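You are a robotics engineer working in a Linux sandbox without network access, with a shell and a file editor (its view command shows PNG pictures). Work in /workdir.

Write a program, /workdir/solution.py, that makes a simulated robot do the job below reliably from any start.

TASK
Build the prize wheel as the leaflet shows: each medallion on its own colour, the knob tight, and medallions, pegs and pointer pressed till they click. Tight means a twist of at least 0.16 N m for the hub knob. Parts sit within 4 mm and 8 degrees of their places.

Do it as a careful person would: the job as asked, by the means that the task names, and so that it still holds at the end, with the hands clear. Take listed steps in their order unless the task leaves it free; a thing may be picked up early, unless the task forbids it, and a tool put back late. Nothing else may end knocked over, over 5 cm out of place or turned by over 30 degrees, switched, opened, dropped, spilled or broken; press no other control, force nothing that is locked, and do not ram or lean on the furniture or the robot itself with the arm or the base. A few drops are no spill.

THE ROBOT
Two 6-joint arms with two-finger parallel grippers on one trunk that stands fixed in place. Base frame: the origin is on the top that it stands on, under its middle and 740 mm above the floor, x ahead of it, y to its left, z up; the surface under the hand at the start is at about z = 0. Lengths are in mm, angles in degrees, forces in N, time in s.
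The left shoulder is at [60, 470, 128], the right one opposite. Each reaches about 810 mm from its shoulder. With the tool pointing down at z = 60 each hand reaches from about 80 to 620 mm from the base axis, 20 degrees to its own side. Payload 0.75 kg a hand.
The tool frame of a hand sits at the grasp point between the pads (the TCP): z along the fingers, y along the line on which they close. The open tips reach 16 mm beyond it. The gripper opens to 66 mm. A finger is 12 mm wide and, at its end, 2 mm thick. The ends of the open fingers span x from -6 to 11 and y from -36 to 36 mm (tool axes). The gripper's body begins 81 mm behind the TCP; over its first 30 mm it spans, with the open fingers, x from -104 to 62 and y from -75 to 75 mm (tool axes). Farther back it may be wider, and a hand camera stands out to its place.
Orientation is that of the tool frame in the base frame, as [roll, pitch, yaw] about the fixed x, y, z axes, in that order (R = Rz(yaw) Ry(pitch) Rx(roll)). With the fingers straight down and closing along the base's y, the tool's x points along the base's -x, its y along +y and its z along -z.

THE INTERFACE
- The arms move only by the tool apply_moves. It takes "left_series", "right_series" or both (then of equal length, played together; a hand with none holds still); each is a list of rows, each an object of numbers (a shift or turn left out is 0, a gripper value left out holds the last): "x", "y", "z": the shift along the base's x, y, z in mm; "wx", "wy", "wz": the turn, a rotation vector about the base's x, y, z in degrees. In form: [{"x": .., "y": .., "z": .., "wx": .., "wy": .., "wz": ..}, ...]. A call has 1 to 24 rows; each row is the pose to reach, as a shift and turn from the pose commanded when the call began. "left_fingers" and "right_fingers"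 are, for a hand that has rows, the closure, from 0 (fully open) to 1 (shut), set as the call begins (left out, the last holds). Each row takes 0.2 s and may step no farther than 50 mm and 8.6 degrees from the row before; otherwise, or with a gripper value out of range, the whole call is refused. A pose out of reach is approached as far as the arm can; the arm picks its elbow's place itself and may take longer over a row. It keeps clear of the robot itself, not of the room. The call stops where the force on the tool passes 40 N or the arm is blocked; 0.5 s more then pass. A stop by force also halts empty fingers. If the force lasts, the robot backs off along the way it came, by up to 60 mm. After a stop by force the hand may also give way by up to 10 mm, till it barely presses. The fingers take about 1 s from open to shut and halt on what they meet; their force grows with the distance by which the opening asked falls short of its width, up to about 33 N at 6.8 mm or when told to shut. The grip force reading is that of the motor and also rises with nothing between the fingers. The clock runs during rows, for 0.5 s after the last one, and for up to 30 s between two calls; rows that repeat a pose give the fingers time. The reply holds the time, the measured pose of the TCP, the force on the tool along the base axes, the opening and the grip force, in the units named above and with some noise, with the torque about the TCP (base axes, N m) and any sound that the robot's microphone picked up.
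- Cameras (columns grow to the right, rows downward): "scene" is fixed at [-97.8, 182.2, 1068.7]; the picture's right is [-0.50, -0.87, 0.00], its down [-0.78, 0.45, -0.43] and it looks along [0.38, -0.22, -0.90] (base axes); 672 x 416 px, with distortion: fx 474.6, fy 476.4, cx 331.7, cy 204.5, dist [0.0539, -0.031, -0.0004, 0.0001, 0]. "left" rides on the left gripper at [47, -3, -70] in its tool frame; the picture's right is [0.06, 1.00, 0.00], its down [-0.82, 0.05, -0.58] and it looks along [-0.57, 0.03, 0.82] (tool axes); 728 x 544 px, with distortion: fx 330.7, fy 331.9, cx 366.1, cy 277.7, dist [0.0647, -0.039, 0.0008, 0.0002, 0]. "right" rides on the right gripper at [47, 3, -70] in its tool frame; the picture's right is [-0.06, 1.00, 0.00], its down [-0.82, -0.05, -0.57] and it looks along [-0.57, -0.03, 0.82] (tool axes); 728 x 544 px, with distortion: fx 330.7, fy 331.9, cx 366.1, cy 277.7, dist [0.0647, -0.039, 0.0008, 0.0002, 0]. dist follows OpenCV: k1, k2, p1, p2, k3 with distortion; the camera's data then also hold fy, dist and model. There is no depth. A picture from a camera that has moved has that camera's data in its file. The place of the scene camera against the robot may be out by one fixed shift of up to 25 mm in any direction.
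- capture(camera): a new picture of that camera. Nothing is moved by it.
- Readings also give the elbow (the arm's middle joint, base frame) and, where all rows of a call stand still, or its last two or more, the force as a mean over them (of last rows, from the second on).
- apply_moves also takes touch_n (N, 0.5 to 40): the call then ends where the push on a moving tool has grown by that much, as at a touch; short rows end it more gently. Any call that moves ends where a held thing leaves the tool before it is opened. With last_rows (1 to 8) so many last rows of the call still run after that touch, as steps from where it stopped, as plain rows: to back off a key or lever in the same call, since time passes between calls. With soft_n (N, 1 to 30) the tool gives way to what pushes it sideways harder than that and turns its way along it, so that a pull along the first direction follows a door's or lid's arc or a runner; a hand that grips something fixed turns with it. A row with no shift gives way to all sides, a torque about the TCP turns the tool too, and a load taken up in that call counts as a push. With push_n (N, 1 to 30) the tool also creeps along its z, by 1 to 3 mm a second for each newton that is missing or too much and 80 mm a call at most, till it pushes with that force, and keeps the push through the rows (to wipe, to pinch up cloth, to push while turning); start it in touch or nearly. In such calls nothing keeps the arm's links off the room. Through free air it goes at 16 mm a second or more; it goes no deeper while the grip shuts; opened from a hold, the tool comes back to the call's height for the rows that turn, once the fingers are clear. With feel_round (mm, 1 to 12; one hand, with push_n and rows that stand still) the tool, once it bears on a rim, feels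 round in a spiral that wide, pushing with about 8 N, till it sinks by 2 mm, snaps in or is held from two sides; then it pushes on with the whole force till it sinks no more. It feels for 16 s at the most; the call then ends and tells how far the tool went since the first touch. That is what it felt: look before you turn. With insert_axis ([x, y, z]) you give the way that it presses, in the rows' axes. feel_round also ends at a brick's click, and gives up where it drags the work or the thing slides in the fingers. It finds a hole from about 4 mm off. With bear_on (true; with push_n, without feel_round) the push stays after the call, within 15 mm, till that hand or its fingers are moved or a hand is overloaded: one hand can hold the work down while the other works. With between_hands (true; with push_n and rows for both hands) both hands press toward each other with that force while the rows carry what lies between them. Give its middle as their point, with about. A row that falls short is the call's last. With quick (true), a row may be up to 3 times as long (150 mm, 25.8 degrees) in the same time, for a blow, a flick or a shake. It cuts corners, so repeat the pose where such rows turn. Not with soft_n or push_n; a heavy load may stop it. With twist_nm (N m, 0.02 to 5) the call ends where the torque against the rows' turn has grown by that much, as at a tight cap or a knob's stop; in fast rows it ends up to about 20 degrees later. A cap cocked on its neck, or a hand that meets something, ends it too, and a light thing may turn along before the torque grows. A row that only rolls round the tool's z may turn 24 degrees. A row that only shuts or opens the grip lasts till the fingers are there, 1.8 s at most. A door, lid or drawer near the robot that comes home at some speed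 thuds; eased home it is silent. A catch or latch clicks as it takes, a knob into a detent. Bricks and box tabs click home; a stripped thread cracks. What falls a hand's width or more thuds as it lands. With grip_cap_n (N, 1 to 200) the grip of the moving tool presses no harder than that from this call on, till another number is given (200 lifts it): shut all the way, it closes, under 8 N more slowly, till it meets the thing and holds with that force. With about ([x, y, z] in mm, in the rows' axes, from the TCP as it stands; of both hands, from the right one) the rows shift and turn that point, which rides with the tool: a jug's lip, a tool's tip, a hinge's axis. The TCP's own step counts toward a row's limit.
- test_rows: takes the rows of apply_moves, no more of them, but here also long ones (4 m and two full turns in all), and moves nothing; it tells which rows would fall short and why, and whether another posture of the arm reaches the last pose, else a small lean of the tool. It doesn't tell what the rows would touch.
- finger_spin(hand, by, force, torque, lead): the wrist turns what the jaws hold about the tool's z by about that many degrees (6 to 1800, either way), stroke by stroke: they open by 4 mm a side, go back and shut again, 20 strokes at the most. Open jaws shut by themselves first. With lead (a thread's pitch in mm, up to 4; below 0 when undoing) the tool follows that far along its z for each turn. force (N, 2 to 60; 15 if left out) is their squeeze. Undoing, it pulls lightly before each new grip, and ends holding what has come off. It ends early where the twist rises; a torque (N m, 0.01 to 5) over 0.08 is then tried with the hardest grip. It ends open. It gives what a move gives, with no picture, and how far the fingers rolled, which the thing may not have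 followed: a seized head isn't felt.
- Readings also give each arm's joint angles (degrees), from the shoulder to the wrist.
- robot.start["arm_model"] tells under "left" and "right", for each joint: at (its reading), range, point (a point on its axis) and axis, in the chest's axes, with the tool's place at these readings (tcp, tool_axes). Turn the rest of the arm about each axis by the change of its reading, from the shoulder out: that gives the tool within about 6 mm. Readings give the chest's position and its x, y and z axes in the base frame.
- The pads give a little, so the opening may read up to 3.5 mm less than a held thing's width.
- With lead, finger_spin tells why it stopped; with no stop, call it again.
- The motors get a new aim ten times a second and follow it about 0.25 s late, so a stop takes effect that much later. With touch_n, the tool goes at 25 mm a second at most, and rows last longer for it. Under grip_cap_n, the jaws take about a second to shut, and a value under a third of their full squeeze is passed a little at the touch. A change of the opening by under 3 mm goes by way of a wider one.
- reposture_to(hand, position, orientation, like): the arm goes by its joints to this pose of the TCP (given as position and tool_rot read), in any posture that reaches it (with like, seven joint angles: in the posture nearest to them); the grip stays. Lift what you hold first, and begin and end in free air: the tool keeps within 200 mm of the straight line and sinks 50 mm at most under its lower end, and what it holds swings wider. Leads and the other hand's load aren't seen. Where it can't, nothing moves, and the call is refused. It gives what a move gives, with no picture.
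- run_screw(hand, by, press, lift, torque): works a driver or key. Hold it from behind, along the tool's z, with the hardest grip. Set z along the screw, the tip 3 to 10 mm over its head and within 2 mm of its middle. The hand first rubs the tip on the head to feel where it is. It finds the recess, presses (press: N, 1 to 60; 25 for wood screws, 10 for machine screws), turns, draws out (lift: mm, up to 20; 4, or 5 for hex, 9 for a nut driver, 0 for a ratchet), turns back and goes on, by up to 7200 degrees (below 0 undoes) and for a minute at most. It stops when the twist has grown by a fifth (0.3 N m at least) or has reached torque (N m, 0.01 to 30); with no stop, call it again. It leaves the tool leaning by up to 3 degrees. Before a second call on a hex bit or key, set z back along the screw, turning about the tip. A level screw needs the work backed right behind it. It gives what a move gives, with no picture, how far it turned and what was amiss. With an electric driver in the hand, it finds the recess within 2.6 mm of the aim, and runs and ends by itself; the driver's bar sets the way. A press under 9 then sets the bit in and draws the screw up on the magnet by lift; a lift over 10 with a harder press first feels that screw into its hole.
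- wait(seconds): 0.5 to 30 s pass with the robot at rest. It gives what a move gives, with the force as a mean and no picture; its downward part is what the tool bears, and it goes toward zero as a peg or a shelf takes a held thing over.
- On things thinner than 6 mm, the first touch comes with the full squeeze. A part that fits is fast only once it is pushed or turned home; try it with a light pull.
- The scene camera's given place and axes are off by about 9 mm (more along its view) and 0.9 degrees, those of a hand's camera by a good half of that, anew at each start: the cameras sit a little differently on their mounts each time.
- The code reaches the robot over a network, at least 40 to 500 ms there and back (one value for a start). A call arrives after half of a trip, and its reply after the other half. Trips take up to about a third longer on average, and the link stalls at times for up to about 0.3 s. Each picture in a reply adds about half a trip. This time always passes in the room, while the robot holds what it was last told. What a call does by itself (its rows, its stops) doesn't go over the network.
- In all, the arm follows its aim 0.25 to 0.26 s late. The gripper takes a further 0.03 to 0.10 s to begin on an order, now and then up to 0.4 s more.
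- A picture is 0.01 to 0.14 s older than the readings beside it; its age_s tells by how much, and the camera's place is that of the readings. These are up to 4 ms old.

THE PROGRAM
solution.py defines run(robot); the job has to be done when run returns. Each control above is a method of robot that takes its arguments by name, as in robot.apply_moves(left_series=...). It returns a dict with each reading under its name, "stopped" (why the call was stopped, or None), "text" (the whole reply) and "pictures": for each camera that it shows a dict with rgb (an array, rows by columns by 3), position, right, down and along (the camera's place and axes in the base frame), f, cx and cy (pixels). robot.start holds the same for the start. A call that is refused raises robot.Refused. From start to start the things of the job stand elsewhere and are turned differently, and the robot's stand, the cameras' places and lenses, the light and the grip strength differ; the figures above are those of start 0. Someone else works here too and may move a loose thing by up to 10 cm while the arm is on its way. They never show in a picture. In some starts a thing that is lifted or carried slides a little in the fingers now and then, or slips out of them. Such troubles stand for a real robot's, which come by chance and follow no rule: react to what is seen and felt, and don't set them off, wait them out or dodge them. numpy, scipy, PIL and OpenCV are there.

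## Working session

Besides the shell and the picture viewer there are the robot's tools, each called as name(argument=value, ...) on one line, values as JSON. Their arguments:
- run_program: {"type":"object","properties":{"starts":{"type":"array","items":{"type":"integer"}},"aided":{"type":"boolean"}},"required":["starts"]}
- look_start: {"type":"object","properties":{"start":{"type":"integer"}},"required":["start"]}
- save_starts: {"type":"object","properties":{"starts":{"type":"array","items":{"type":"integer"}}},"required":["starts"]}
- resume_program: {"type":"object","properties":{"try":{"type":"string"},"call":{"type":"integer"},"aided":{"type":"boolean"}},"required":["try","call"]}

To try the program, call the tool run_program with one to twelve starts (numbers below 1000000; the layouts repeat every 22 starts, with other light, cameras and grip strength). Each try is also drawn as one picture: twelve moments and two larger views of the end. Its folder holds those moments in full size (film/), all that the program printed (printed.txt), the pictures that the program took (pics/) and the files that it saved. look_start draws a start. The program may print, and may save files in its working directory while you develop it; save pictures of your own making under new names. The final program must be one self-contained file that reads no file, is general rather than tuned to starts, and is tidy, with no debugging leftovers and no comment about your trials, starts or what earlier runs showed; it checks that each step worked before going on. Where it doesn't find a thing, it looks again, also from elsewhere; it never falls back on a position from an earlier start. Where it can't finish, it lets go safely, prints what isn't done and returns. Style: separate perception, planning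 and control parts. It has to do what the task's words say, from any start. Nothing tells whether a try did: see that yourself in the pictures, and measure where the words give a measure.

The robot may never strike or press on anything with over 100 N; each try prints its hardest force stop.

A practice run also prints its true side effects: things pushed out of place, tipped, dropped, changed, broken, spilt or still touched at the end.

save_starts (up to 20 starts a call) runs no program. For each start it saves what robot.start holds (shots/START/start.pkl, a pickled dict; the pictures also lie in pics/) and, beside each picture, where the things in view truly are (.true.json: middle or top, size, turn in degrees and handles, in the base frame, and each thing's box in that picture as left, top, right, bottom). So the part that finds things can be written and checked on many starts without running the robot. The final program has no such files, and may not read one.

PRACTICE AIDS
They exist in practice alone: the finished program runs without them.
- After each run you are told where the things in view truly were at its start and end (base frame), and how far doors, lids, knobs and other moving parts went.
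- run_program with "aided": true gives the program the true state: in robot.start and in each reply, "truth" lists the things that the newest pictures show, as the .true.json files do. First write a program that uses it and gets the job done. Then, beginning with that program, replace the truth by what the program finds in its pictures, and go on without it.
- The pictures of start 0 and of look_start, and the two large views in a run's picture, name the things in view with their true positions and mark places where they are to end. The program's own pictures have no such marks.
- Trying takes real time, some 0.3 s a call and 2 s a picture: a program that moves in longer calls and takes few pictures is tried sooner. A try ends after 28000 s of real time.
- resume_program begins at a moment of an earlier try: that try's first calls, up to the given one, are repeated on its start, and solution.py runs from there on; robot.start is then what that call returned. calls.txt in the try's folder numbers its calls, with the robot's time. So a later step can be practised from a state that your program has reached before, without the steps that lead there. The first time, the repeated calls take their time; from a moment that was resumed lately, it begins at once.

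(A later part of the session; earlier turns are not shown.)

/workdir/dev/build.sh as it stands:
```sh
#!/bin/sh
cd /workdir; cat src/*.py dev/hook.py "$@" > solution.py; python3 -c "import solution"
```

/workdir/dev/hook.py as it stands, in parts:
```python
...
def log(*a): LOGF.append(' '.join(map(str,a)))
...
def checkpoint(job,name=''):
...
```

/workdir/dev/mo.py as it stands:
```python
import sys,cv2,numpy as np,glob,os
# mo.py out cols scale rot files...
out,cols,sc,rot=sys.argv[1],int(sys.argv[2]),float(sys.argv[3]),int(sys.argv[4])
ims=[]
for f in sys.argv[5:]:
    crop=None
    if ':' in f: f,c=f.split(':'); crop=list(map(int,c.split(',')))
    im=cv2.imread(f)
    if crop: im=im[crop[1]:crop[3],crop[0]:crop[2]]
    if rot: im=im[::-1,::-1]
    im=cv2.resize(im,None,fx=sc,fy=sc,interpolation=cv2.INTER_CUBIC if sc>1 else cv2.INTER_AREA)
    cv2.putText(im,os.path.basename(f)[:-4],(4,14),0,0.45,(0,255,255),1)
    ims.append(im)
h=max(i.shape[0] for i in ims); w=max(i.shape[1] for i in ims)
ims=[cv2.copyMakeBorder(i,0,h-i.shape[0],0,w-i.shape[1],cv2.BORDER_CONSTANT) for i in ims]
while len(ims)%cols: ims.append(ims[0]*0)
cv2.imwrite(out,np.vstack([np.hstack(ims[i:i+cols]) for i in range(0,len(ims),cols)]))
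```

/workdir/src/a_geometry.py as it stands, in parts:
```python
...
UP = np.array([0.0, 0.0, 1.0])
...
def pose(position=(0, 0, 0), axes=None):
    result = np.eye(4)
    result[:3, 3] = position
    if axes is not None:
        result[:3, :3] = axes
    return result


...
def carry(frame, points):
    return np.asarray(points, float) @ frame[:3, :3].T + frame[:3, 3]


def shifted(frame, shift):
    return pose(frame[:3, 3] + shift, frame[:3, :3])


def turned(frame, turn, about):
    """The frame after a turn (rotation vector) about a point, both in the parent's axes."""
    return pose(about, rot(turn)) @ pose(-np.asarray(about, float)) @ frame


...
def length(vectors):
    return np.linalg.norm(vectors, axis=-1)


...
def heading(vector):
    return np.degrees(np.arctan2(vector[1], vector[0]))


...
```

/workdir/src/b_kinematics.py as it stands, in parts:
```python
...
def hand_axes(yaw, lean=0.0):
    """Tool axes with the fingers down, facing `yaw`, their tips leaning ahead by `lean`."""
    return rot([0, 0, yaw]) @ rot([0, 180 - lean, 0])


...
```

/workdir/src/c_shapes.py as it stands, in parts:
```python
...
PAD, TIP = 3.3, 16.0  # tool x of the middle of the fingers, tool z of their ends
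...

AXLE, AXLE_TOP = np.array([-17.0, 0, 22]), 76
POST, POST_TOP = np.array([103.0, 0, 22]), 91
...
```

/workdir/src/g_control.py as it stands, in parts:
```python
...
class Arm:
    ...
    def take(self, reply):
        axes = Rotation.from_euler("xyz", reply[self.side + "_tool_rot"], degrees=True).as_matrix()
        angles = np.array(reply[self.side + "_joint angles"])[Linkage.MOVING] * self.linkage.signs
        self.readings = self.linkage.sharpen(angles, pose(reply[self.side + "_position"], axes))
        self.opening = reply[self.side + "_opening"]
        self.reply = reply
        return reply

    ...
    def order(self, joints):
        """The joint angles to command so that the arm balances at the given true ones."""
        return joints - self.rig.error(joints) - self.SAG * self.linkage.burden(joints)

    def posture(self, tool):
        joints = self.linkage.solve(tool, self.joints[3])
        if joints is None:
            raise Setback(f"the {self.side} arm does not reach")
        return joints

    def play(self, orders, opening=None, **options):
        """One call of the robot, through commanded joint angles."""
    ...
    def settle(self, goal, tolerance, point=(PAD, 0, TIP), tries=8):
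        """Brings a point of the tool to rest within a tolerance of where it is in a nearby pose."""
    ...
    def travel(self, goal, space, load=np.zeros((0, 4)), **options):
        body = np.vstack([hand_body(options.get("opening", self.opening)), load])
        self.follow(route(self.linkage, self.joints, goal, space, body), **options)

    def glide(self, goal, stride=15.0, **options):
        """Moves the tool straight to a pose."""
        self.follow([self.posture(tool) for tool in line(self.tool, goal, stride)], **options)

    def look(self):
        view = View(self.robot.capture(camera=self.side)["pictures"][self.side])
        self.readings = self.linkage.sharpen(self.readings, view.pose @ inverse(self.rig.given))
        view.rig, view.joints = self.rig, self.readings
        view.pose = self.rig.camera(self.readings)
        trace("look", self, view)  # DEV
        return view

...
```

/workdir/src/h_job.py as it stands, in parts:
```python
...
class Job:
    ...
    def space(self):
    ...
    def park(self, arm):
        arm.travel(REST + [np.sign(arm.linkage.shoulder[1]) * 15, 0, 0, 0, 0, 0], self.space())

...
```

```bash
cd /workdir && grep -v '^#' runs/010_start0/log.txt | grep -v miss | tail -52; ls runs/010_start0;  grep -v '^#' runs/010_start5/log.txt | grep -v miss | tail -13
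```

```text
   sight Leaflet doubt 5.7 m 57 sh 0.60 [ 0.56  0.25  2.9   0.41 -0.78 -0.06]
   sight Plate doubt 3.1 m 77 sh 0.76 [ 3.39 -0.18  1.98  0.45  0.58  0.43]
   sight Plate doubt 5.3 m 155 sh 0.80 [-0.39  1.47 -1.62  0.14  0.74  0.26]
   sight Plate doubt 2.7 m 64 sh 0.48 [ 2.52 -0.09  0.86 -0.04 -0.12 -0.01]
   sight Plate doubt 3.6 m 120 sh 0.77 [ 1.78  0.18  0.53  0.    0.09 -0.04]
   sight Wheel doubt 2.4 m 220 sh 0.51 [-1.19 -0.95  0.34 -0.07  0.09  0.07]
   sight Plate doubt 3.0 m 60 sh 0.56 [-0.08  0.7   0.05  0.05 -0.01  0.04]
   sight Wheel doubt 2.2 m 231 sh 0.49 [-0.22 -0.05 -0.3  -0.02  0.04  0.07]
   sight Plate doubt 2.8 m 78 sh 0.74 [-1.75  0.29 -0.86 -0.01  0.16  0.08]
   sight Leaflet doubt 3.5 m 74 sh 0.74 [-0.5   0.87  2.56 -0.34 -0.11 -0.17]
   sight Wheel doubt 2.1 m 223 sh 0.50 [-0.34  0.33 -0.13  0.02  0.05  0.05]
   sight Plate doubt 2.6 m 75 sh 0.73 [-1.34  0.57 -0.79 -0.    0.13  0.12]
   sight Leaflet doubt 3.0 m 71 sh 0.72 [ 0.35  0.18  2.11 -0.24 -0.12 -0.01]
   sight Wheel doubt 2.0 m 196 sh 0.46 [-0.37 -0.37  0.07 -0.03  0.07  0.  ]
   sight Plate doubt 2.5 m 90 sh 0.78 [ 0.69 -0.52  0.1  -0.07 -0.06 -0.03]
   sight Leaflet doubt 2.8 m 40 sh 0.60 [ 1.13 -0.36  1.09 -0.02 -0.17 -0.04]
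   sight Wheel doubt 2.8 m 130 sh 0.48 [-2.63  0.88  2.07  0.18  0.29  0.1 ]
   sight Plate doubt 2.3 m 77 sh 0.55 [ 0.45  1.73  0.54  0.23 -0.12  0.09]
   sight Plate doubt 3.3 m 115 sh 0.82 [-0.07  1.35  1.17  0.11 -0.09  0.09]
   fingers 0.803577433504077
   sight Plate doubt 49.0 m 104 sh 0.65 [ -1.47 -12.01   2.85   0.92   0.74   2.38]
   sight Leaflet doubt 3.7 m 67 sh 0.67 [-2.19  4.98  5.57  0.68 -1.07  0.53]
   sight Plate doubt 5.6 m 118 sh 0.82 [ 0.04 -1.93  1.51  0.15  0.15 -0.64]
   sight Plate doubt 2.6 m 80 sh 0.80 [ 1.97  0.28  0.86  0.01  0.04 -0.13]
   sight Plate doubt 3.2 m 51 sh 0.70 [ 1.81  3.49  0.08  0.05 -0.01 -0.38]
   sight Leaflet doubt 3.4 m 50 sh 0.60 [ 1.36  0.34  3.77  0.24 -0.35 -0.03]
   sight Plate doubt 2.7 m 113 sh 0.83 [ 0.71  0.87  0.7   0.09 -0.05 -0.17]
   sight Leaflet doubt 3.4 m 54 sh 0.75 [ 1.59  0.61  2.52  0.13 -0.27 -0.01]
   sight Plate doubt 2.4 m 97 sh 0.79 [ 0.34 -0.4  -1.02 -0.    0.06 -0.09]
   sight Plate doubt 2.3 m 88 sh 0.77 [ 0.38 -0.42 -0.15 -0.08 -0.01 -0.09]
   sight Wheel doubt 2.8 m 159 sh 0.37 [-1.03  0.72  1.81  0.09  0.19 -0.03]
   sight Plate doubt 2.2 m 103 sh 0.78 [ 0.47  0.59  0.24  0.03 -0.02 -0.01]
   sight Wheel doubt 2.8 m 116 sh 0.50 [-0.8   1.26  1.73  0.17  0.15 -0.06]
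   sight Plate doubt 2.0 m 95 sh 0.76 [ 0.27  0.25 -0.01  0.01 -0.01  0.02]
   sight Wheel doubt 2.7 m 107 sh 0.47 [-0.57  0.78  1.16  0.1   0.1  -0.05]
   sight Plate doubt 2.3 m 89 sh 0.60 [-0.29  0.61 -0.52  0.04 -0.02 -0.03]
   sight Wheel doubt 3.1 m 61 sh 0.29 [-0.98  0.92  0.41  0.04  0.02  0.02]
   sight Plate doubt 2.1 m 100 sh 0.82 [-0.15  1.56  0.02  0.14 -0.03 -0.03]
   sight Plate doubt 2.6 m 49 sh 0.74 [-0.05  3.25 -0.93  0.2  -0.09 -0.24]
base [359.23  39.09  -0.39] -90.90224314502441 {'name': 'wheel base', 'centre': [358.0, 40.0, 45.0], 'size': [250.0, 210.0, 91.0], 'yaw': -90.0, 'tilt': 0, 'foot_top_z': [0.0, 91.0]}
wheel [378.97 314.73   3.99] -60.57880659717116 {'name': 'prize wheel', 'centre': [373.0, 316.0, 20.0], 'size': [184.0, 184.0, 32.0], 'yaw': -60.0, 'tilt': 0, 'foot_top_z': [4.0, 36.0]}
[[-1.82 -0.3  -0.11  3.03 -1.2  -2.12]
 [ 0.    0.25 -0.    0.35 -0.1   0.  ]
 [ 0.88  4.08 -0.24  0.11  0.04 -0.21]]
[[-0.23  0.28 -0.12 -0.24  1.13  3.43]
 [ 0.   -0.22  0.04  0.22  0.06 -0.  ]
 [-0.46 -0.84 13.62  0.29 -0.43 -0.15]]
base [357.24  40.34  -0.34] -90.48284520135593
tray [ 358.76 -260.94    0.01] -90.47683033164164
wheel [374.01 315.98   3.92] -60.18225362368419
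leaflet [540.9   35.81   0.28] -1.2433605003155188
CHECKPOINT 64 
calls.txt
ck64.pkl
film
film.png
log.pkl
log.txt
pics
printed.txt
solution.py
base [309.29  91.69  -0.21] -89.9383046426742 {'name': 'wheel base', 'centre': [308.0, 90.0, 45.0], 'size': [250.0, 210.0, 91.0], 'yaw': -90.0, 'tilt': 0, 'foot_top_z': [0.0, 91.0]}
wheel [325.02 402.84   4.02] -66.98896999821173 {'name': 'prize wheel', 'centre': [324.0, 401.0, 20.0], 'size': [184.0, 184.0, 32.0], 'yaw': -67.0, 'tilt': 0, 'foot_top_z': [4.0, 36.0]}
[[-0.69  0.14 -0.67  1.98  0.98 -3.2 ]
 [ 0.    0.1   0.02  0.32  0.25  0.  ]
 [ 1.37 -0.02 -1.78  0.04 -0.12 -0.47]]
[[ 0.62 -0.24 -0.05 -0.79 -0.71 -2.54]
 [ 0.    0.41 -0.03  0.32  0.12 -0.  ]
 [-3.6  -0.98 12.71  0.03  0.42  0.32]]
base [307.96  90.35  -0.18] -90.00813701834116
tray [ 313.15 -209.39   -0.08] -90.03908931581886
wheel [324.27 401.29   3.95] -67.08108963059183
leaflet [490.63 115.86   0.17] 3.42138658672367
CHECKPOINT 64 
```

```bash
cd /workdir && cat > dev/lab.py <<'E'
def T(name,i=0,now=False):
    L=[x for x in (SPY.truth if now else SPY.all) if name in x['name']]; return L[i] if L else None
def foot(t): return np.array([*t['centre'][:2],t['foot_top_z'][0]])
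def tell(*names):
    for t in SPY.truth or []:
        if any(n in t['name'] for n in names): log('      TRUTH',t['name'],t['centre'],'yaw',t['yaw'],'tilt',t['tilt'],t['foot_top_z'])
def near(p,r=40):
    for t in SPY.truth or []:
        if length(np.subtract(t['centre'],p))<r or 'wheel' in t['name']: log('      TRUTH',t['name'],t['centre'],'yaw',t['yaw'],'tilt',t['tilt'],t['foot_top_z'])
def at(arm,p,lean=0,dyaw=0,depth=14,yaw=None):
    if yaw is None: yaw=heading(p-arm.linkage.shoulder)+dyaw
    return pose(p,hand_axes(yaw,lean))@pose([-PAD,0,-depth])
def goto(arm,tool,**o): arm.travel(arm.posture(tool),job.space(),np.array([[PAD,0,35,15]]),**o)
def hold(arm,n=2,**o): return arm.play([arm.command]*n,**o)
def snap(arm,*names):
    v=arm.look(); log('      tip',carry(arm.tool,[PAD,0,14])); near(carry(arm.tool,[PAD,0,14])); return v
def pick(arm,tool,opening=66,up=70,**o):
    goto(arm,shifted(tool,UP*up),opening=opening); arm.glide(shifted(tool,UP*35)); arm.settle(shifted(tool,UP*35),1.5); snap(arm)
    arm.glide(shifted(tool,UP*2),6); arm.settle(tool,.6); snap(arm)
    hold(arm,1,opening=0,**o); hold(arm,2); snap(arm)
    arm.glide(shifted(tool,UP*up),10); snap(arm)
def raw(arm,rows,**o):
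    o[arm.side+'_series']=[dict(zip(('x','y','z','wx','wy','wz'),map(float,r))) for r in rows]
    r=arm.take(SPY.apply_moves(**o)); arm.command=arm.order(arm.joints); return r
E
cat > dev/x4.py <<'E'
RESUME=('010_start0',64)
def main(job):
    R,L=job.right,job.left; base=job.marks['base'].frame; ax=carry(base,AXLE)
    p=foot(T('bearing')); pick(R,at(R,p+UP*6,15))
    g=at(R,ax+UP*(54+6+4),15); goto(R,shifted(g,UP*15)); R.settle(shifted(g,UP*15),1); snap(R); R.settle(g,.5); snap(R)
    for dz in (12,24,36,48,56):
        R.glide(shifted(g,-UP*dz),3); snap(R)
    hold(R,5,opening=66); snap(R); R.glide(shifted(g,UP*20)); snap(R); job.park(R)
    checkpoint(job,'bearing on')
    p=foot(T('prize')); pick(L,at(L,p+UP*14,0),up=75)
    g=at(L,ax+UP*(54+14+5),0); goto(L,shifted(g,UP*15)); L.settle(shifted(g,UP*15),1); snap(L); L.settle(g,.5); snap(L)
    checkpoint(job,'wheel hover')
    for dz in (12,24,36,46):
        L.glide(shifted(g,-UP*dz),3); snap(L)
    checkpoint(job,'wheel down')
    g=L.tool; L.glide(turned(g,[0,0,30],ax)); snap(L)
    hold(L,5,opening=66); snap(L); L.glide(shifted(L.tool,UP*70)); snap(L)
    checkpoint(job,'wheel on')
E
dev/build.sh dev/lab.py dev/x4.py
```

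```text
(no output)
```

resume_program(try="010_start0", call=64, aided=true)

```text
start 0: the program ran to its end; ended at 251 s after 69 calls; force stops 0; side effects: wheel disc is still touched; picture: runs/011_start0/film.png
truly, at the start (base frame, mm): wheel base middle [358.0, 40.0, 45.0], turned -90.0 degrees; nylon bearing middle [386.0, -299.0, 10.0], turned 112.0 degrees; prize wheel middle [373.0, 316.0, 20.0], turned -60.0 degrees; long spacer middle [495.0, 57.0, 29.0], turned -103.0 degrees; red medallion middle [165.0, -375.0, 11.0], turned -103.0 degrees; yellow medallion middle [366.0, -188.0, 15.0], turned -4.0 degrees; green medallion middle [407.0, -472.0, 11.0], turned 142.0 degrees; blue medallion middle [275.0, -468.0, 11.0], turned 102.0 degrees; white medallion middle [347.0, -471.0, 11.0], turned -126.0 degrees; hub knob middle [156.0, -165.0, 9.0], turned -68.0 degrees; black medallion middle [190.0, -267.0, 11.0], turned 89.0 degrees; brass peg middle [500.0, 141.0, 15.0], turned -75.0 degrees; brass peg middle [189.0, -424.0, 15.0], turned -10.0 degrees; brass peg middle [152.0, -117.0, 15.0], turned 141.0 degrees; brass peg middle [448.0, -316.0, 19.0], turned 136.0 degrees; brass peg middle [516.0, -355.0, 15.0], turned -59.0 degrees
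truly, at the end (base frame, mm): wheel base middle [358.0, 40.0, 45.0], turned -90.0 degrees; prize wheel middle [363.0, 51.0, 88.0], turned -93.0 degrees; red medallion middle [165.0, -375.0, 11.0], turned -103.0 degrees; yellow medallion middle [366.0, -188.0, 15.0], turned -4.0 degrees; green medallion middle [407.0, -472.0, 11.0], turned 142.0 degrees; blue medallion middle [275.0, -468.0, 11.0], turned 102.0 degrees; white medallion middle [347.0, -471.0, 11.0], turned -126.0 degrees; hub knob middle [156.0, -165.0, 9.0], turned -68.0 degrees; black medallion middle [190.0, -267.0, 11.0], turned 89.0 degrees; brass peg middle [500.0, 141.0, 15.0], turned -75.0 degrees; brass peg middle [189.0, -424.0, 15.0], turned -10.0 degrees; brass peg middle [152.0, -117.0, 15.0], turned 141.0 degrees; brass peg middle [448.0, -316.0, 19.0], turned 136.0 degrees; brass peg middle [516.0, -355.0, 15.0], turned -59.0 degrees; brass peg middle [332.0, -425.0, 15.0], turned 98.0 degrees; red pointer middle [509.0, -274.0, 10.0], turned 30.0 degrees
most recent call last):
  File "solution.py", line 1063, in run
    main(job)
    ~~~~^^^^^
  File "solution.py", line 1106, in main
    L.glide(shifted(g,-UP*dz),3); snap(L)
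    ~~~~~~~^^^^^^^^^^^^^^^^^^^^^
  File "solution.py", line 923, in glide
    self.follow([self.posture(tool) for tool in line(self.tool, goal, stride)], **options)
    ~~~~~~~~~~~^^^^^^^^^^^^^^^^^^^^^^^^^^^^^^^^^^^^^^^^^^^^^^^^^^^^^^^^^^^^^^^^^^^^^^^^^^^
  File "solution.py", line 889, in follow
    raise Setback(f"the {self.side} arm was held up ({reply['stopped']})")
<run_path>.Setback: the left arm was held up (None)

calls 133 real 166 robot 102
```

```bash
cd /workdir && cat > dev/lg.sh <<'E'
#!/bin/sh
grep -v -e 'capture' -e 'TRUTH wheel base \[358.0, 40.0' -e '   miss' "$@" | sed -e 's/apply_moves/mv/; s/  */ /g; s/\[ /[/g; s/ \]/]/g; s/_fingers//; s/\.0,/,/g; s/\.0\]/]/g' | cut -c1-330
E
chmod +x dev/lg.sh; dev/lg.sh runs/011_start0/log.txt | grep -v 'prize wheel \[373, 316, 20' | head -150; ls runs/011_start0/pics | grep png | tr '\n' ' '
```

```text
#65 mv right 19 {'right': 0.0} t 132.3 [387.5 -295.5 96.3] f [8.4 5. -0.3] tq [-0.11 0.08 0.15] op 65.9 0.0 
#66 mv right 3 {} t 133.7 [387.8 -295.8 60.] f [0.4 1.2 3.5] tq [-0.11 0.09 0.01] op 65.9 0.1 
#67 mv right 8 {} t 136.2 [387.9 -295.8 59.9] f [1.3 0. -2.1] tq [0.03 -0.07 0.11] op 65.9 0.2 
 settle [0.44 -0.07 -0.71]
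 tip [386.79 -299.23 44.15]
 TRUTH nylon bearing [386, -299, 10] yaw 112.0 tilt 0 [4, 16]
#69 mv right 6 {} t 138.8 [387.5 -295.5 27.4] f [0.7 1.4 3.9] tq [-0.06 0.09 -0.07] op 65.9 0.0 
#70 mv right 8 {} t 141.2 [386.6 -294.5 25.7] f [-0.3 1.6 -1.7] tq [-0.05 0.03 -0.06] op 65.9 0.1 
 settle [-1.17 1.55 0.11]
#71 mv right 8 {} t 143.8 [387.5 -296.8 25.] f [1.6 1.9 -2.] tq [-0.05 -0.03 0.02] op 65.9 0.2 
 settle [-0.14 -0.97 -0.59]
#72 mv right 8 {} t 146.2 [388. -296.7 25.4] f [1.4 -1. -0.2] tq [-0.04 0.15 0.06] op 65.9 0.1 
 settle [0.4 -0.82 -0.2]
#73 mv right 8 {} t 148.8 [387.6 -296.9 25.2] f [-2.4 -1.3 -1.6] tq [0.03 -0.11 0.03] op 65.9 0.1 
 settle [-0.05 -1.01 -0.39]
#74 mv right 8 {} t 151.3 [387.2 -296.6 24.8] f [-0.7 -0.3 -0.9] tq [-0.04 -0.04 0.03] op 65.9 0.0 
 settle [-0.53 -0.74 -0.78]
#75 mv right 8 {} t 153.7 [388.4 -295.5 25.3] f [1.6 1.3 -1.2] tq [-0.02 0.18 0.03] op 65.9 0.0 
 settle [0.73 0.49 -0.3]
 tip [386.95 -298.71 9.55]
 TRUTH nylon bearing [386, -299, 10] yaw 112.0 tilt 0 [4, 16]
#77 mv right 1 {'right': 1.0} t 156.0 [388.3 -295.7 25.5] f [1.8 0.1 -0.3] tq [-0.04 0.11 0.12] op 51.2 32.8 
#78 mv right 2 {} t 157.2 [388.4 -295.7 25.6] f [0.8 0.8 -0.2] tq [-0.03 0.09 0.06] op 51.2 32.9 
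 tip [387.06 -298.99 9.79]
 TRUTH nylon bearing [387, -298, 11] yaw 103.0 tilt 2 [4, 18]
#80 mv right 8 {} t 160.2 [387.7 -295.5 96.2] f [0.6 -0.6 -6.9] tq [0.09 -0.07 0.08] op 51.2 33.3 
 tip [386.62 -298.68 80.55]
 TRUTH nylon bearing [387, -298, 81] yaw 103.0 tilt 2 [74, 89]
#82 mv right 10 {} t 163.7 [354.3 62.8 118.1] f [-9. -14.9 -3.4] tq [-0.12 0.04 0.] op 51.2 32.8 
#83 mv right 8 {} t 166.1 [356.3 63.7 118.9] f [0.6 3.2 -0.1] tq [0.04 -0.05 -0.1] op 51.2 33.2 
 settle [0.33 2.19 3.95]
#84 mv right 8 {} t 168.7 [355.8 61.1 112.6] f [5.9 10.8 2.4] tq [-0.14 0.05 -0.09] op 51.2 32.9 
 settle [-0.3 -0.61 -2.32]
#85 mv right 8 {} t 171.2 [357. 61.4 111.9] f [8. 15. 2.9] tq [-0.14 0.02 -0.05] op 51.2 32.5 
 settle [0.96 -0.27 -3.03]
#86 mv right 8 {} t 173.7 [356. 61.4 112.6] f [3.5 6. -0.4] tq [0.12 -0.01 -0.03] op 51.2 32.5 
 settle [-0.1 -0.27 -2.33]
 tip [358.45 57.04 98.3]
 TRUTH nylon bearing [358, 56, 99] yaw 136.0 tilt 1 [92, 106]
#88 mv right 9 {} t 176.8 [356.4 61.4 98.6] f [7.6 15.4 2.1] tq [-0.1 0.13 -0.08] op 51.2 32.8 
 settle [0.34 -0.22 -1.33]
#89 mv right 8 {} t 179.3 [356.8 61. 100.5] f [3. 5.3 -0.1] tq [-0.05 0.09 0.02] op 51.2 32.8 
 settle [0.79 -0.65 0.57]
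#90 mv right 8 {} t 181.8 [356.3 61.4 100.1] f [0.9 0.3 -1.2] tq [0.13 -0.02 -0.03] op 51.2 33.4 
 settle [0.24 -0.22 0.17]
 tip [358.5 56.51 85.77]
 TRUTH nylon bearing [358, 56, 86] yaw 136.0 tilt 1 [79, 93]
#92 mv right 5 {} t 184.2 [355.5 62.8 85.4] f [7.9 15.1 3.7] tq [-0.06 0.02 0.07] op 51.2 33.6 
 tip [357.66 58.71 71.08]
 TRUTH nylon bearing [357, 58, 72] yaw 136.0 tilt 2 [64, 79]
#94 mv right 4 {} t 186.4 [355.8 63.9 77.4] f [6. 13.5 2.7] tq [-0.09 -0.03 0.12] op 51.2 32.8 
 tip [358.16 59.99 62.85]
 TRUTH nylon bearing [358, 59, 63] yaw 136.0 tilt 2 [56, 71]
#96 mv right 5 {} t 188.9 [355.5 63.8 70.2] f [-2.3 -1.5 2.2] tq [0.13 -0.14 0.05] op 51.2 33.1 
 tip [358.12 60.02 55.79]
 TRUTH nylon bearing [358, 59, 56] yaw 136.0 tilt 3 [49, 64]
#98 mv right 7 {} t 191.7 [356. 63.9 57.8] f [3.6 7.8 4.4] tq [-0.05 0.01 0.06] op 51.2 32.5 
 tip [358.36 60.14 43.48]
 TRUTH nylon bearing [358, 59, 44] yaw 136.0 tilt 3 [36, 52]
#100 mv right 5 {} t 194.1 [355.8 64.2 52.] f [2.2 5.1 4.5] tq [-0.11 0.03 0.08] op 51.2 33.3 
 tip [358.41 59.99 37.35]
 TRUTH nylon bearing [358, 59, 38] yaw 136.0 tilt 3 [30, 46]
#102 mv right 5 {'right': 0.0} t 196.8 [353.8 60. 45.] f [-4.6 -8.5 0.1] tq [0.12 -0.05 0.09] op 65.9 0.0 
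 tip [356.29 55.92 30.64]
 TRUTH nylon bearing [358, 60, 28] yaw 136.0 tilt 0 [22, 34]
#104 mv right 6 {} t 199.4 [355. 61.5 118.4] f [-7.8 -12.5 -4.5] tq [0.06 0. -0.08] op 65.9 0.0 
 tip [357.13 57.26 104.35]
#106 mv right 22 {} t 205.2 [254.9 -521. 262.2] f [5. -1. 4.2] tq [0.01 -0.14 0.11] op 65.9 0.0 
CHECKPOINT 106 bearing on
#107 mv left 8 {'left': 0.0} t 207.8 [371.5 318.1 105.7] f [-8. 2.6 -1.4] tq [0.1 0.09 0.09] op 65.9 0.1 
#108 mv left 3 {} t 209.2 [371.7 318.2 66.4] f [1.8 -0.9 3.3] tq [0.08 0.07 -0.08] op 65.9 0.0 
#109 mv left 8 {} t 211.7 [371.2 318.1 64.5] f [0.9 -0.6 -2.6] tq [0. -0.09 0.] op 65.9 0.0 
 settle [-1.46 -0.15 -1.87]
#110 mv left 8 {} t 214.1 [372. 318.5 67.1] f [-0.9 0.6 -3.1] tq [-0.03 -0.07 0.04] op 65.9 0.0 
 settle [-0.53 0.22 0.77]
 tip [372.65 315.86 53.44]
#112 mv left 6 {} t 216.7 [374.1 319.2 34.8] f [1.4 -1. 3.9] tq [0.02 0.13 0.14] op 65.9 0.0 
#113 mv left 8 {} t 219.1 [372.6 318.4 32.3] f [0.2 0.6 -3.1] tq [-0.01 -0.13 0.02] op 65.9 0.1 
 settle [-0.16 -0.49 0.93]
#114 mv left 8 {} t 221.7 [372.9 319.5 31.2] f [0. 1.2 -2.2] tq [0.01 -0.07 -0.08] op 65.9 0.1 
 settle [0.25 0.61 -0.12]
 tip [373.34 315.63 17.63]
#116 mv left 1 {'left': 1.0} t 223.9 [372.9 319.1 31.3] f [1.7 -1.1 0.1] tq [0.17 0.02 0.04] op 33.5 32.8 
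#117 mv left 2 {} t 225.1 [372.9 319.1 31.3] f [1.7 -1.3 -0.1] tq [0.09 0.06 -0.03] op 33.5 33.2 
 tip [373.43 315.47 17.74]
#119 mv left 8 {} t 228.1 [372.2 317.6 104.1] f [-1.4 -0.3 -9.2] tq [-0.01 -0.14 0.11] op 33.5 33.5 
 tip [372.74 315.77 91.1]
 TRUTH prize wheel [372, 316, 94] yaw -60.0 tilt 0 [77, 111]
#121 mv left 7 {} t 231.1 [360.2 60.4 120.7] f [-10.7 13.5 -6.3] tq [-0.08 0.02 -0.03] op 33.5 32.5 
#122 mv left 8 {} t 233.5 [361.9 62.8 119.2] f [-3.3 5.1 -6.1] tq [-0.2 -0.03 -0.02] op 33.5 32.7 
 settle [0.59 1.39 -4.7]
#123 mv left 8 {} t 236.0 [361.5 60.9 122.1] f [0.4 0.4 -5.5] tq [-0.13 0.03 -0.05] op 33.5 33.0 
 settle [0.22 -0.67 -1.81]
 tip [357.94 56.66 107.75]
 TRUTH prize wheel [360, 55, 110] yaw -88.0 tilt 0 [94, 127]
#125 mv left 9 {} t 239.1 [361.5 61.9 108.7] f [1. -1. -4.2] tq [-0.01 0.06 -0.05] op 33.5 33.1 
 settle [0.29 0.27 -0.16]
 tip [358.05 57.19 94.34]
 TRUTH prize wheel [360, 56, 97] yaw -88.0 tilt 0 [80, 114]
CHECKPOINT 126 wheel hover
#127 mv left 4 {} t 241.4 [361.8 61.5 101.9] f [6.8 -6.5 6.7] tq [0.19 0.18 -0.12] op 33.5 33.2 
 tip [358.15 56.56 87.35]
 TRUTH prize wheel [361, 55, 90] yaw -88.0 tilt 1 [73, 108]
#129 mv left 6 {} t 243.9 [363.7 58.6 99.4] f [6.1 -8.4 11.4] tq [0.27 0.12 -0.03] op 33.2 32.9 
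 tip [359.89 53.18 85.14]
 TRUTH prize wheel [362, 52, 88] yaw -92.0 tilt 14 [42, 134]
#131 mv left 9 {} t 247.1 [363.9 58.7 99.1] f [-4.6 4.5 17.7] tq [0.29 0.09 0.01] op 33.2 33.4 
 tip [360.53 53.15 84.71]
 TRUTH prize wheel [363, 52, 88] yaw -93.0 tilt 14 [42, 135]
#133 mv left 13 {} t 251.3 [364.7 58.5 99.] f [-4.9 7.6 25.3] tq [0.59 0.15 -0.15] op 33.2 33.1 
Traceback (most recent call last):
 File "solution.py", line 1063, in run
 main(job)
 ~~~~^^^^^
 File "solution.py", line 1106, in main
 L.glide(shifted(g,-UP*dz),3); snap(L)
 ~~~~~~~^^^^^^^^^^^^^^^^^^^^^
 File "solution.py", line 923, in glide
 self.follow([self.posture(tool) for tool in line(self.tool, goal, stride)], **options)
 ~~~~~~~~~~~^^^^^^^^^^^^^^^^^^^^^^^^^^^^^^^^^^^^^^^^^^^^^^^^^^^^^^^^^^^^^^^^^^^^^^^^^^^
 File "solution.py", line 889, in follow
 raise Setback(f"the {self.side} arm was held up ({reply['stopped']})")
<run_path>.Setback: the left arm was held up (None)
084_right.png 089_right.png 099_right.png 103_right.png 105_right.png 112_right.png 117_right.png 119_right.png 122_right.png 124_right.png 126_right.png 128_right.png 131_right.png 133_right.png 140_left.png 145_left.png 148_left.png 150_left.png 155_left.png 157_left.png 159_left.png 162_left.png 164_left.png 
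```

```bash
cd /workdir && P=runs/011_start0/pics; python3 dev/mo.py out/a.png 4 0.8 0 $(for n in 103_right 112_right 117_right 122_right 128_right 133_right 140_left 148_left 157_left 159_left 162_left 164_left; do echo $P/$n.png:115,20,615,420; done)
```

```text
(no output)
```

View /workdir/out/a.png

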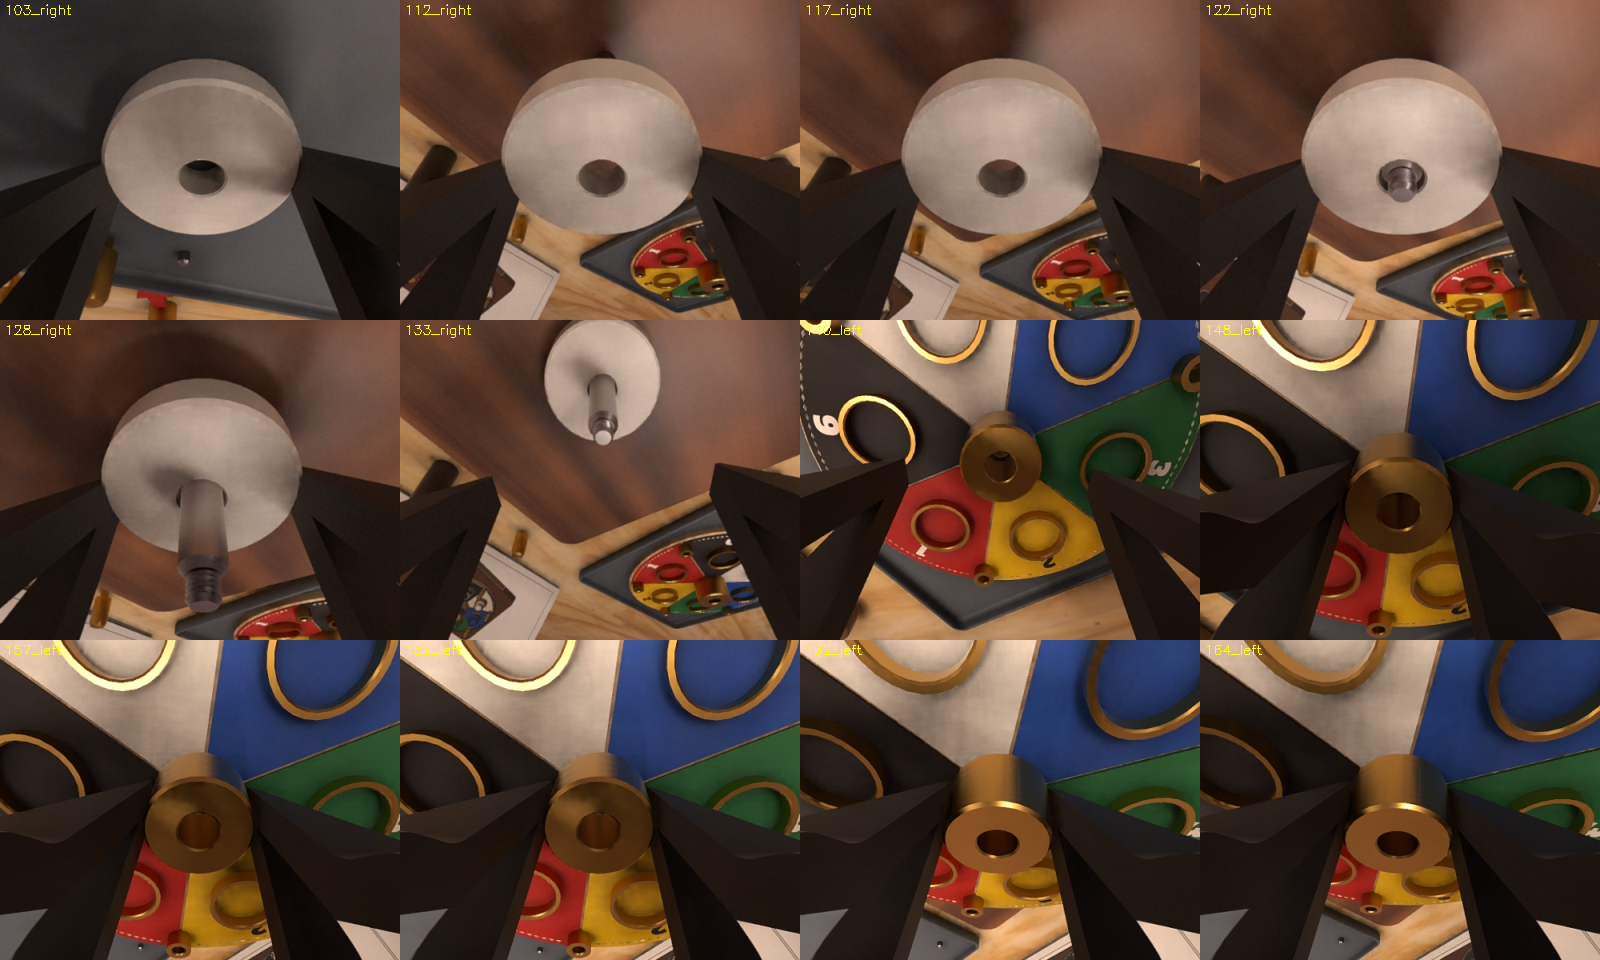

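```bash
cd /workdir && sed -i 's/np.array(\[-17.0, 0, 22\])/np.array([-20.0, 0, 22])/' src/c_shapes.py && cat > dev/x4.py <<'E'
RESUME=('011_start0',126)
def main(job):
    R,L=job.right,job.left; ax=np.array([358.,60,22]); eL=np.array([-2,1.2,0])
    g=at(L,ax+eL+UP*(54+14+3),0); L.settle(g,.5); snap(L)
    for dz in (12,24,36,46):
        L.glide(shifted(g,-UP*dz),3); snap(L)
    g=L.tool; L.glide(turned(g,[0,0,30],ax+eL)); snap(L);  L.glide(g); snap(L)
    hold(L,5,opening=66); snap(L); L.glide(shifted(L.tool,UP*70)); snap(L); job.park(L)
    checkpoint(job,'wheel on')
    p=foot(T('knob')); pick(R,at(R,p+UP*5,0))
    s=np.array([200.,60,0]); g=at(R,s+UP*5.5,0); goto(R,shifted(g,UP*70)); R.glide(shifted(g,UP*4)); R.settle(shifted(g,UP*2),1); snap(R); hold(R,1,opening=66); snap(R); R.glide(shifted(g,UP*70)); snap(R)
    p=foot(T('knob',now=True)); job.park(R)
    pick(L,at(L,p+eL*.7+UP*5,0))
    g=at(L,ax+eL+UP*(54+5+3),0); goto(L,shifted(g,UP*25)); L.settle(shifted(g,UP*25),1); snap(L); L.settle(g,.5); snap(L)
    checkpoint(job,'knob hover')
E
dev/build.sh dev/lab.py dev/x4.py
```

```text
(no output)
```

resume_program(try="011_start0", call=126, aided=true)

```text
start 0: the program ran to its end; ended at 374 s after 73 calls; force stops 0; side effects: wheel knob is still touched; picture: runs/012_start0/film.png
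truly, at the start (base frame, mm): wheel base middle [358.0, 40.0, 45.0], turned -90.0 degrees; nylon bearing middle [386.0, -299.0, 10.0], turned 112.0 degrees; prize wheel middle [373.0, 316.0, 20.0], turned -60.0 degrees; long spacer middle [495.0, 57.0, 29.0], turned -103.0 degrees; red medallion middle [165.0, -375.0, 11.0], turned -103.0 degrees; yellow medallion middle [366.0, -188.0, 15.0], turned -4.0 degrees; green medallion middle [407.0, -472.0, 11.0], turned 142.0 degrees; blue medallion middle [275.0, -468.0, 11.0], turned 102.0 degrees; white medallion middle [347.0, -471.0, 11.0], turned -126.0 degrees; hub knob middle [156.0, -165.0, 9.0], turned -68.0 degrees; black medallion middle [190.0, -267.0, 11.0], turned 89.0 degrees; brass peg middle [500.0, 141.0, 15.0], turned -75.0 degrees; brass peg middle [189.0, -424.0, 15.0], turned -10.0 degrees; brass peg middle [152.0, -117.0, 15.0], turned 141.0 degrees; brass peg middle [448.0, -316.0, 19.0], turned 136.0 degrees; brass peg middle [516.0, -355.0, 15.0], turned -59.0 degrees
truly, at the end (base frame, mm): wheel base middle [358.0, 40.0, 45.0], turned -90.0 degrees; prize wheel middle [358.0, 60.0, 50.0], turned -88.0 degrees; red medallion middle [165.0, -375.0, 11.0], turned -103.0 degrees; yellow medallion middle [366.0, -188.0, 15.0], turned -4.0 degrees; green medallion middle [407.0, -472.0, 11.0], turned 142.0 degrees; blue medallion middle [275.0, -468.0, 11.0], turned 102.0 degrees; white medallion middle [347.0, -471.0, 11.0], turned -126.0 degrees; hub knob middle [357.0, 62.0, 88.0], turned -44.0 degrees; black medallion middle [190.0, -267.0, 11.0], turned 89.0 degrees; brass peg middle [500.0, 141.0, 15.0], turned -75.0 degrees; brass peg middle [189.0, -424.0, 15.0], turned -10.0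 degrees; brass peg middle [152.0, -117.0, 15.0], turned 141.0 degrees; brass peg middle [448.0, -316.0, 19.0], turned 136.0 degrees; brass peg middle [516.0, -355.0, 15.0], turned -59.0 degrees; brass peg middle [332.0, -425.0, 15.0], turned 98.0 degrees; red pointer middle [509.0, -274.0, 10.0], turned 30.0 degrees
calls 199 real 196 robot 122
```

```bash
cd /workdir && dev/lg.sh runs/012_start0/log.txt | grep -v -e settle -e 'mv [a-z]* 8 {} ' | uniq | head -150
```

```text
 tip [356.3 61.02 94.26]
 TRUTH prize wheel [359, 60, 97] yaw -88.0 tilt 1 [80, 114]
#132 mv left 5 {} t 252.2 [360.2 65.4 99.9] f [2.7 -1.8 2.] tq [0.03 0.13 -0.09] op 33.5 33.0 
 tip [356.52 60.6 85.38]
 TRUTH prize wheel [359, 59, 88] yaw -88.0 tilt 1 [70, 106]
#134 mv left 6 {} t 254.7 [359.9 65.5 92.5] f [-0.8 1.6 5.6] tq [0.02 -0.11 -0.13] op 33.5 32.6 
 tip [356.26 60.64 77.9]
 TRUTH prize wheel [359, 59, 81] yaw -88.0 tilt 0 [65, 97]
#136 mv left 7 {} t 257.5 [359.6 65.7 76.2] f [-0.3 0.3 3.2] tq [0.15 0.11 0.06] op 33.5 32.6 
 tip [355.99 60.73 61.78]
 TRUTH nylon bearing [358, 60, 28] yaw 136.0 tilt 0 [22, 34]
 TRUTH prize wheel [358, 59, 65] yaw -89.0 tilt 2 [45, 84]
#138 mv left 5 {} t 259.9 [359.6 66. 67.1] f [1.7 -0.3 1.9] tq [0.1 0.16 -0.06] op 33.5 33.2 
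 tip [356.3 61.27 52.61]
 TRUTH nylon bearing [358, 60, 28] yaw 136.0 tilt 0 [22, 34]
 TRUTH prize wheel [358, 60, 55] yaw -88.0 tilt 2 [36, 75]
#140 mv left 6 {} t 262.6 [360.1 67. 67.] f [-2.3 1.3 -8.7] tq [-0.3 -0.12 -0.08] op 33.5 33.0 
 tip [355.56 60.85 52.75]
 TRUTH nylon bearing [358, 60, 28] yaw 136.0 tilt 0 [22, 34]
 TRUTH prize wheel [358, 60, 55] yaw -58.0 tilt 2 [36, 75]
#142 mv left 6 {} t 265.4 [359.7 65.8 68.5] f [-7.4 8.7 -3.3] tq [0.01 -0.04 0.13] op 33.5 32.6 
 tip [355.7 61.1 54.14]
 TRUTH nylon bearing [358, 60, 28] yaw 136.0 tilt 0 [22, 34]
 TRUTH prize wheel [358, 60, 57] yaw -88.0 tilt 2 [37, 77]
#144 mv left 5 {'left': 0.0} t 268.2 [360.5 64.7 68.9] f [-4.2 3.6 -1.8] tq [0.07 0.13 0.04] op 65.9 0.0 
 tip [356.94 59.8 54.57]
 TRUTH nylon bearing [358, 60, 28] yaw 136.0 tilt 0 [22, 34]
 TRUTH prize wheel [358, 60, 50] yaw -88.0 tilt 0 [34, 66]
#146 mv left 5 {} t 270.7 [361.5 63.2 143.4] f [-0.5 1.6 -5.6] tq [-0.11 -0.03 0.01] op 65.9 0.0 
 tip [357.91 58.38 129.64]
 TRUTH prize wheel [358, 60, 50] yaw -88.0 tilt 0 [34, 66]
#148 mv left 18 {} t 275.6 [250.7 514.2 266.1] f [5.2 0.9 4.8] tq [0.06 -0.11 -0.02] op 65.9 0.1 
CHECKPOINT 148 wheel on
#149 mv right 13 {'right': 0.0} t 279.1 [156.5 -159.2 89.7] f [-0.2 1.1 3.8] tq [-0.12 0.04 -0.07] op 65.9 0.1 
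#150 mv right 3 {} t 280.6 [155. -159.4 55.2] f [-0.5 2. 4.3] tq [-0.1 -0.03 -0.07] op 65.9 0.1 
 tip [157.48 -166.18 41.28]
 TRUTH prize wheel [358, 60, 50] yaw -88.0 tilt 0 [34, 66]
 TRUTH hub knob [156, -165, 9] yaw -68.0 tilt 0 [0, 18]
#153 mv right 6 {} t 285.6 [154.5 -158.2 20.6] f [2.4 0.7 4.5] tq [-0.1 0.04 0.07] op 65.9 0.1 
 tip [157.18 -164.17 4.68]
 TRUTH prize wheel [358, 60, 50] yaw -88.0 tilt 0 [34, 66]
 TRUTH hub knob [156, -165, 9] yaw -68.0 tilt 0 [0, 18]
#159 mv right 1 {'right': 1.0} t 297.6 [156.2 -158.4 18.8] f [-1.1 0.7 0.1] tq [-0.12 -0.01 -0.11] op 30.8 33.1 
#160 mv right 2 {} t 298.9 [156.2 -158.2 18.9] f [-0.1 2.1 -0.2] tq [-0.14 0. -0.06] op 30.8 32.8 
 tip [157.4 -165.08 4.72]
 TRUTH prize wheel [358, 60, 50] yaw -88.0 tilt 0 [34, 66]
 TRUTH hub knob [159, -165, 9] yaw -65.0 tilt 0 [0, 18]
 tip [157.01 -164.88 75.03]
 TRUTH prize wheel [358, 60, 50] yaw -88.0 tilt 0 [34, 66]
 TRUTH hub knob [159, -165, 79] yaw -65.0 tilt 0 [70, 88]
#165 mv right 5 {} t 306.8 [199.6 67.3 24.1] f [0.4 1.7 2.3] tq [-0.1 0.08 -0.12] op 30.8 32.8 
 tip [200.84 60.14 7.73]
 TRUTH prize wheel [358, 60, 50] yaw -88.0 tilt 0 [34, 66]
 TRUTH hub knob [202, 61, 11] yaw -63.0 tilt 0 [2, 20]
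#170 mv right 1 {'right': 0.0} t 316.2 [198.8 67.3 21.1] f [-0.2 -2.3 -0.6] tq [-0.07 0.08 0.01] op 65.8 0.1 
 tip [200.87 60.41 7.97]
 TRUTH prize wheel [358, 60, 50] yaw -88.0 tilt 0 [34, 66]
 TRUTH hub knob [202, 61, 9] yaw -62.0 tilt 0 [0, 18]
#172 mv right 5 {} t 318.5 [198.2 67.9 85.3] f [1. -0.2 -5.1] tq [0.08 -0.04 0.06] op 65.8 0.0 
 tip [200.5 60.81 72.72]
 TRUTH prize wheel [358, 60, 50] yaw -88.0 tilt 0 [34, 66]
#174 mv right 24 {} t 324.7 [254.1 -519. 260.5] f [5.9 -1.3 4.3] tq [0.03 -0.13 0.11] op 65.8 0.1 
#175 mv left 18 {'left': 0.0} t 329.3 [202.7 63.6 96.2] f [-4. 10.5 -1.4] tq [0.12 0.01 0.07] op 65.9 0.2 
#176 mv left 3 {} t 330.7 [204. 62.4 61.3] f [0.7 -2.2 4.] tq [0.12 -0.01 -0.16] op 65.9 0.0 
 tip [201.49 60.12 40.59]
 TRUTH prize wheel [358, 60, 50] yaw -88.0 tilt 0 [34, 66]
 TRUTH hub knob [202, 61, 9] yaw -62.0 tilt 0 [0, 18]
#181 mv left 6 {} t 340.8 [205.3 64.2 21.3] f [0. -2.1 4.5] tq [0.15 0.04 0.08] op 65.9 0.0 
 tip [200.78 61.55 4.54]
 TRUTH prize wheel [358, 60, 50] yaw -88.0 tilt 0 [34, 66]
 TRUTH hub knob [202, 61, 9] yaw -62.0 tilt 0 [0, 18]
#187 mv left 1 {'left': 1.0} t 352.9 [204. 65.9 18.5] f [0.1 1.8 -0.2] tq [-0.08 -0.08 0.] op 30.9 33.0 
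#188 mv left 2 {} t 354.3 [204. 65.8 18.6] f [-0.2 1.6 0.5] tq [-0.08 -0.11 0.02] op 30.9 33.2 
 tip [200.17 62.92 4.76]
 TRUTH prize wheel [358, 60, 50] yaw -88.0 tilt 0 [34, 66]
 TRUTH hub knob [200, 61, 9] yaw -61.0 tilt 0 [0, 18]
 tip [199.43 62.8 73.15]
 TRUTH prize wheel [358, 60, 50] yaw -88.0 tilt 0 [34, 66]
 TRUTH hub knob [200, 61, 78] yaw -61.0 tilt 0 [69, 87]
#192 mv left 4 {} t 359.5 [360.6 67.7 123.3] f [-9.6 12.5 -4.2] tq [-0.08 0.02 -0.01] op 30.9 33.0 
 tip [356.26 60.22 109.11]
 TRUTH prize wheel [358, 60, 50] yaw -88.0 tilt 0 [34, 66]
 TRUTH hub knob [356, 62, 113] yaw -44.0 tilt 0 [104, 123]
#195 mv left 10 {} t 365.4 [359.7 66.9 97.8] f [3.6 -4.1 -0.6] tq [0.13 0.01 -0.02] op 30.9 32.9 
 tip [356.55 60.72 83.23]
 TRUTH prize wheel [358, 60, 50] yaw -88.0 tilt 0 [34, 66]
 TRUTH hub knob [357, 62, 88] yaw -44.0 tilt 0 [78, 97]
CHECKPOINT 199 knob hover
```

```bash
cd /workdir && cat > dev/x4.py <<'E'
RESUME=('012_start0',199)
def main(job):
    R,L=job.right,job.left
    g=shifted(L.tool,[1,-2,0]); L.settle(g,.4); snap(L)
    r=raw(L,[(0,0,-1.5*i) for i in range(1,16)],touch_n=4); snap(L); log(r['text'])
    for i in range(3):
        r=L.take(SPY.finger_spin(hand='left',by=90,force=30,torque=.25,lead=2)); snap(L)
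    log(r['text'])
    for i in range(2):
        r=L.take(SPY.finger_spin(hand='left',by=1080,force=30,torque=.25,lead=2)); snap(L)
    L.command=L.order(L.joints)
    checkpoint(job,'knob on')
    hold(L,1,opening=0)
    for i in range(4): raw(L,[(0,0,0,0,0,-2)]*3); snap(L)
    hold(L,1,opening=66); L.glide(shifted(L.tool,UP*70)); snap(L); job.park(L)
    checkpoint(job,'knob done')
E
dev/build.sh dev/lab.py dev/x4.py
```

```text
(no output)
```

resume_program(try="012_start0", call=199, aided=true)

```text
start 0: the program ran to its end; ended at 567 s after 31 calls; force stops 0; side effects: none; picture: runs/013_start0/film.png
truly, at the start (base frame, mm): wheel base middle [358.0, 40.0, 45.0], turned -90.0 degrees; nylon bearing middle [386.0, -299.0, 10.0], turned 112.0 degrees; prize wheel middle [373.0, 316.0, 20.0], turned -60.0 degrees; long spacer middle [495.0, 57.0, 29.0], turned -103.0 degrees; red medallion middle [165.0, -375.0, 11.0], turned -103.0 degrees; yellow medallion middle [366.0, -188.0, 15.0], turned -4.0 degrees; green medallion middle [407.0, -472.0, 11.0], turned 142.0 degrees; blue medallion middle [275.0, -468.0, 11.0], turned 102.0 degrees; white medallion middle [347.0, -471.0, 11.0], turned -126.0 degrees; hub knob middle [156.0, -165.0, 9.0], turned -68.0 degrees; black medallion middle [190.0, -267.0, 11.0], turned 89.0 degrees; brass peg middle [500.0, 141.0, 15.0], turned -75.0 degrees; brass peg middle [189.0, -424.0, 15.0], turned -10.0 degrees; brass peg middle [152.0, -117.0, 15.0], turned 141.0 degrees; brass peg middle [448.0, -316.0, 19.0], turned 136.0 degrees; brass peg middle [516.0, -355.0, 15.0], turned -59.0 degrees
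truly, at the end (base frame, mm): wheel base middle [357.0, 40.0, 45.0], turned -90.0 degrees; prize wheel middle [357.0, 59.0, 50.0], turned -95.0 degrees; long spacer middle [495.0, 57.0, 29.0], turned -103.0 degrees; red medallion middle [165.0, -375.0, 11.0], turned -103.0 degrees; yellow medallion middle [366.0, -188.0, 15.0], turned -4.0 degrees; green medallion middle [407.0, -472.0, 11.0], turned 142.0 degrees; blue medallion middle [275.0, -468.0, 11.0], turned 102.0 degrees; white medallion middle [347.0, -471.0, 11.0], turned -126.0 degrees; hub knob middle [357.0, 60.0, 82.0], turned 173.0 degrees; black medallion middle [190.0, -267.0, 11.0], turned 89.0 degrees; brass peg middle [500.0, 141.0, 15.0], turned -75.0 degrees; brass peg middle [189.0, -424.0, 15.0], turned -10.0 degrees; brass peg middle [152.0, -117.0, 15.0], turned 141.0 degrees; brass peg middle [448.0, -316.0, 19.0], turned 136.0 degrees; brass peg middle [516.0, -355.0, 15.0], turned -59.0 degrees; brass peg middle [332.0, -425.0, 15.0], turned 98.0 degrees
un
    main(job)
    ~~~~^^^^^
  File "solution.py", line 1107, in main
    hold(L,1,opening=66); L.glide(shifted(L.tool,UP*70)); snap(L); job.park(L)
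                          ~~~~~~~^^^^^^^^^^^^^^^^^^^^^^^
  File "solution.py", line 923, in glide
    self.follow([self.posture(tool) for tool in line(self.tool, goal, stride)], **options)
    ~~~~~~~~~~~^^^^^^^^^^^^^^^^^^^^^^^^^^^^^^^^^^^^^^^^^^^^^^^^^^^^^^^^^^^^^^^^^^^^^^^^^^^
  File "solution.py", line 889, in follow
    raise Setback(f"the {self.side} arm was held up ({reply['stopped']})")
<run_path>.Setback: the left arm was held up (None)

calls 230 real 274 robot 180
```

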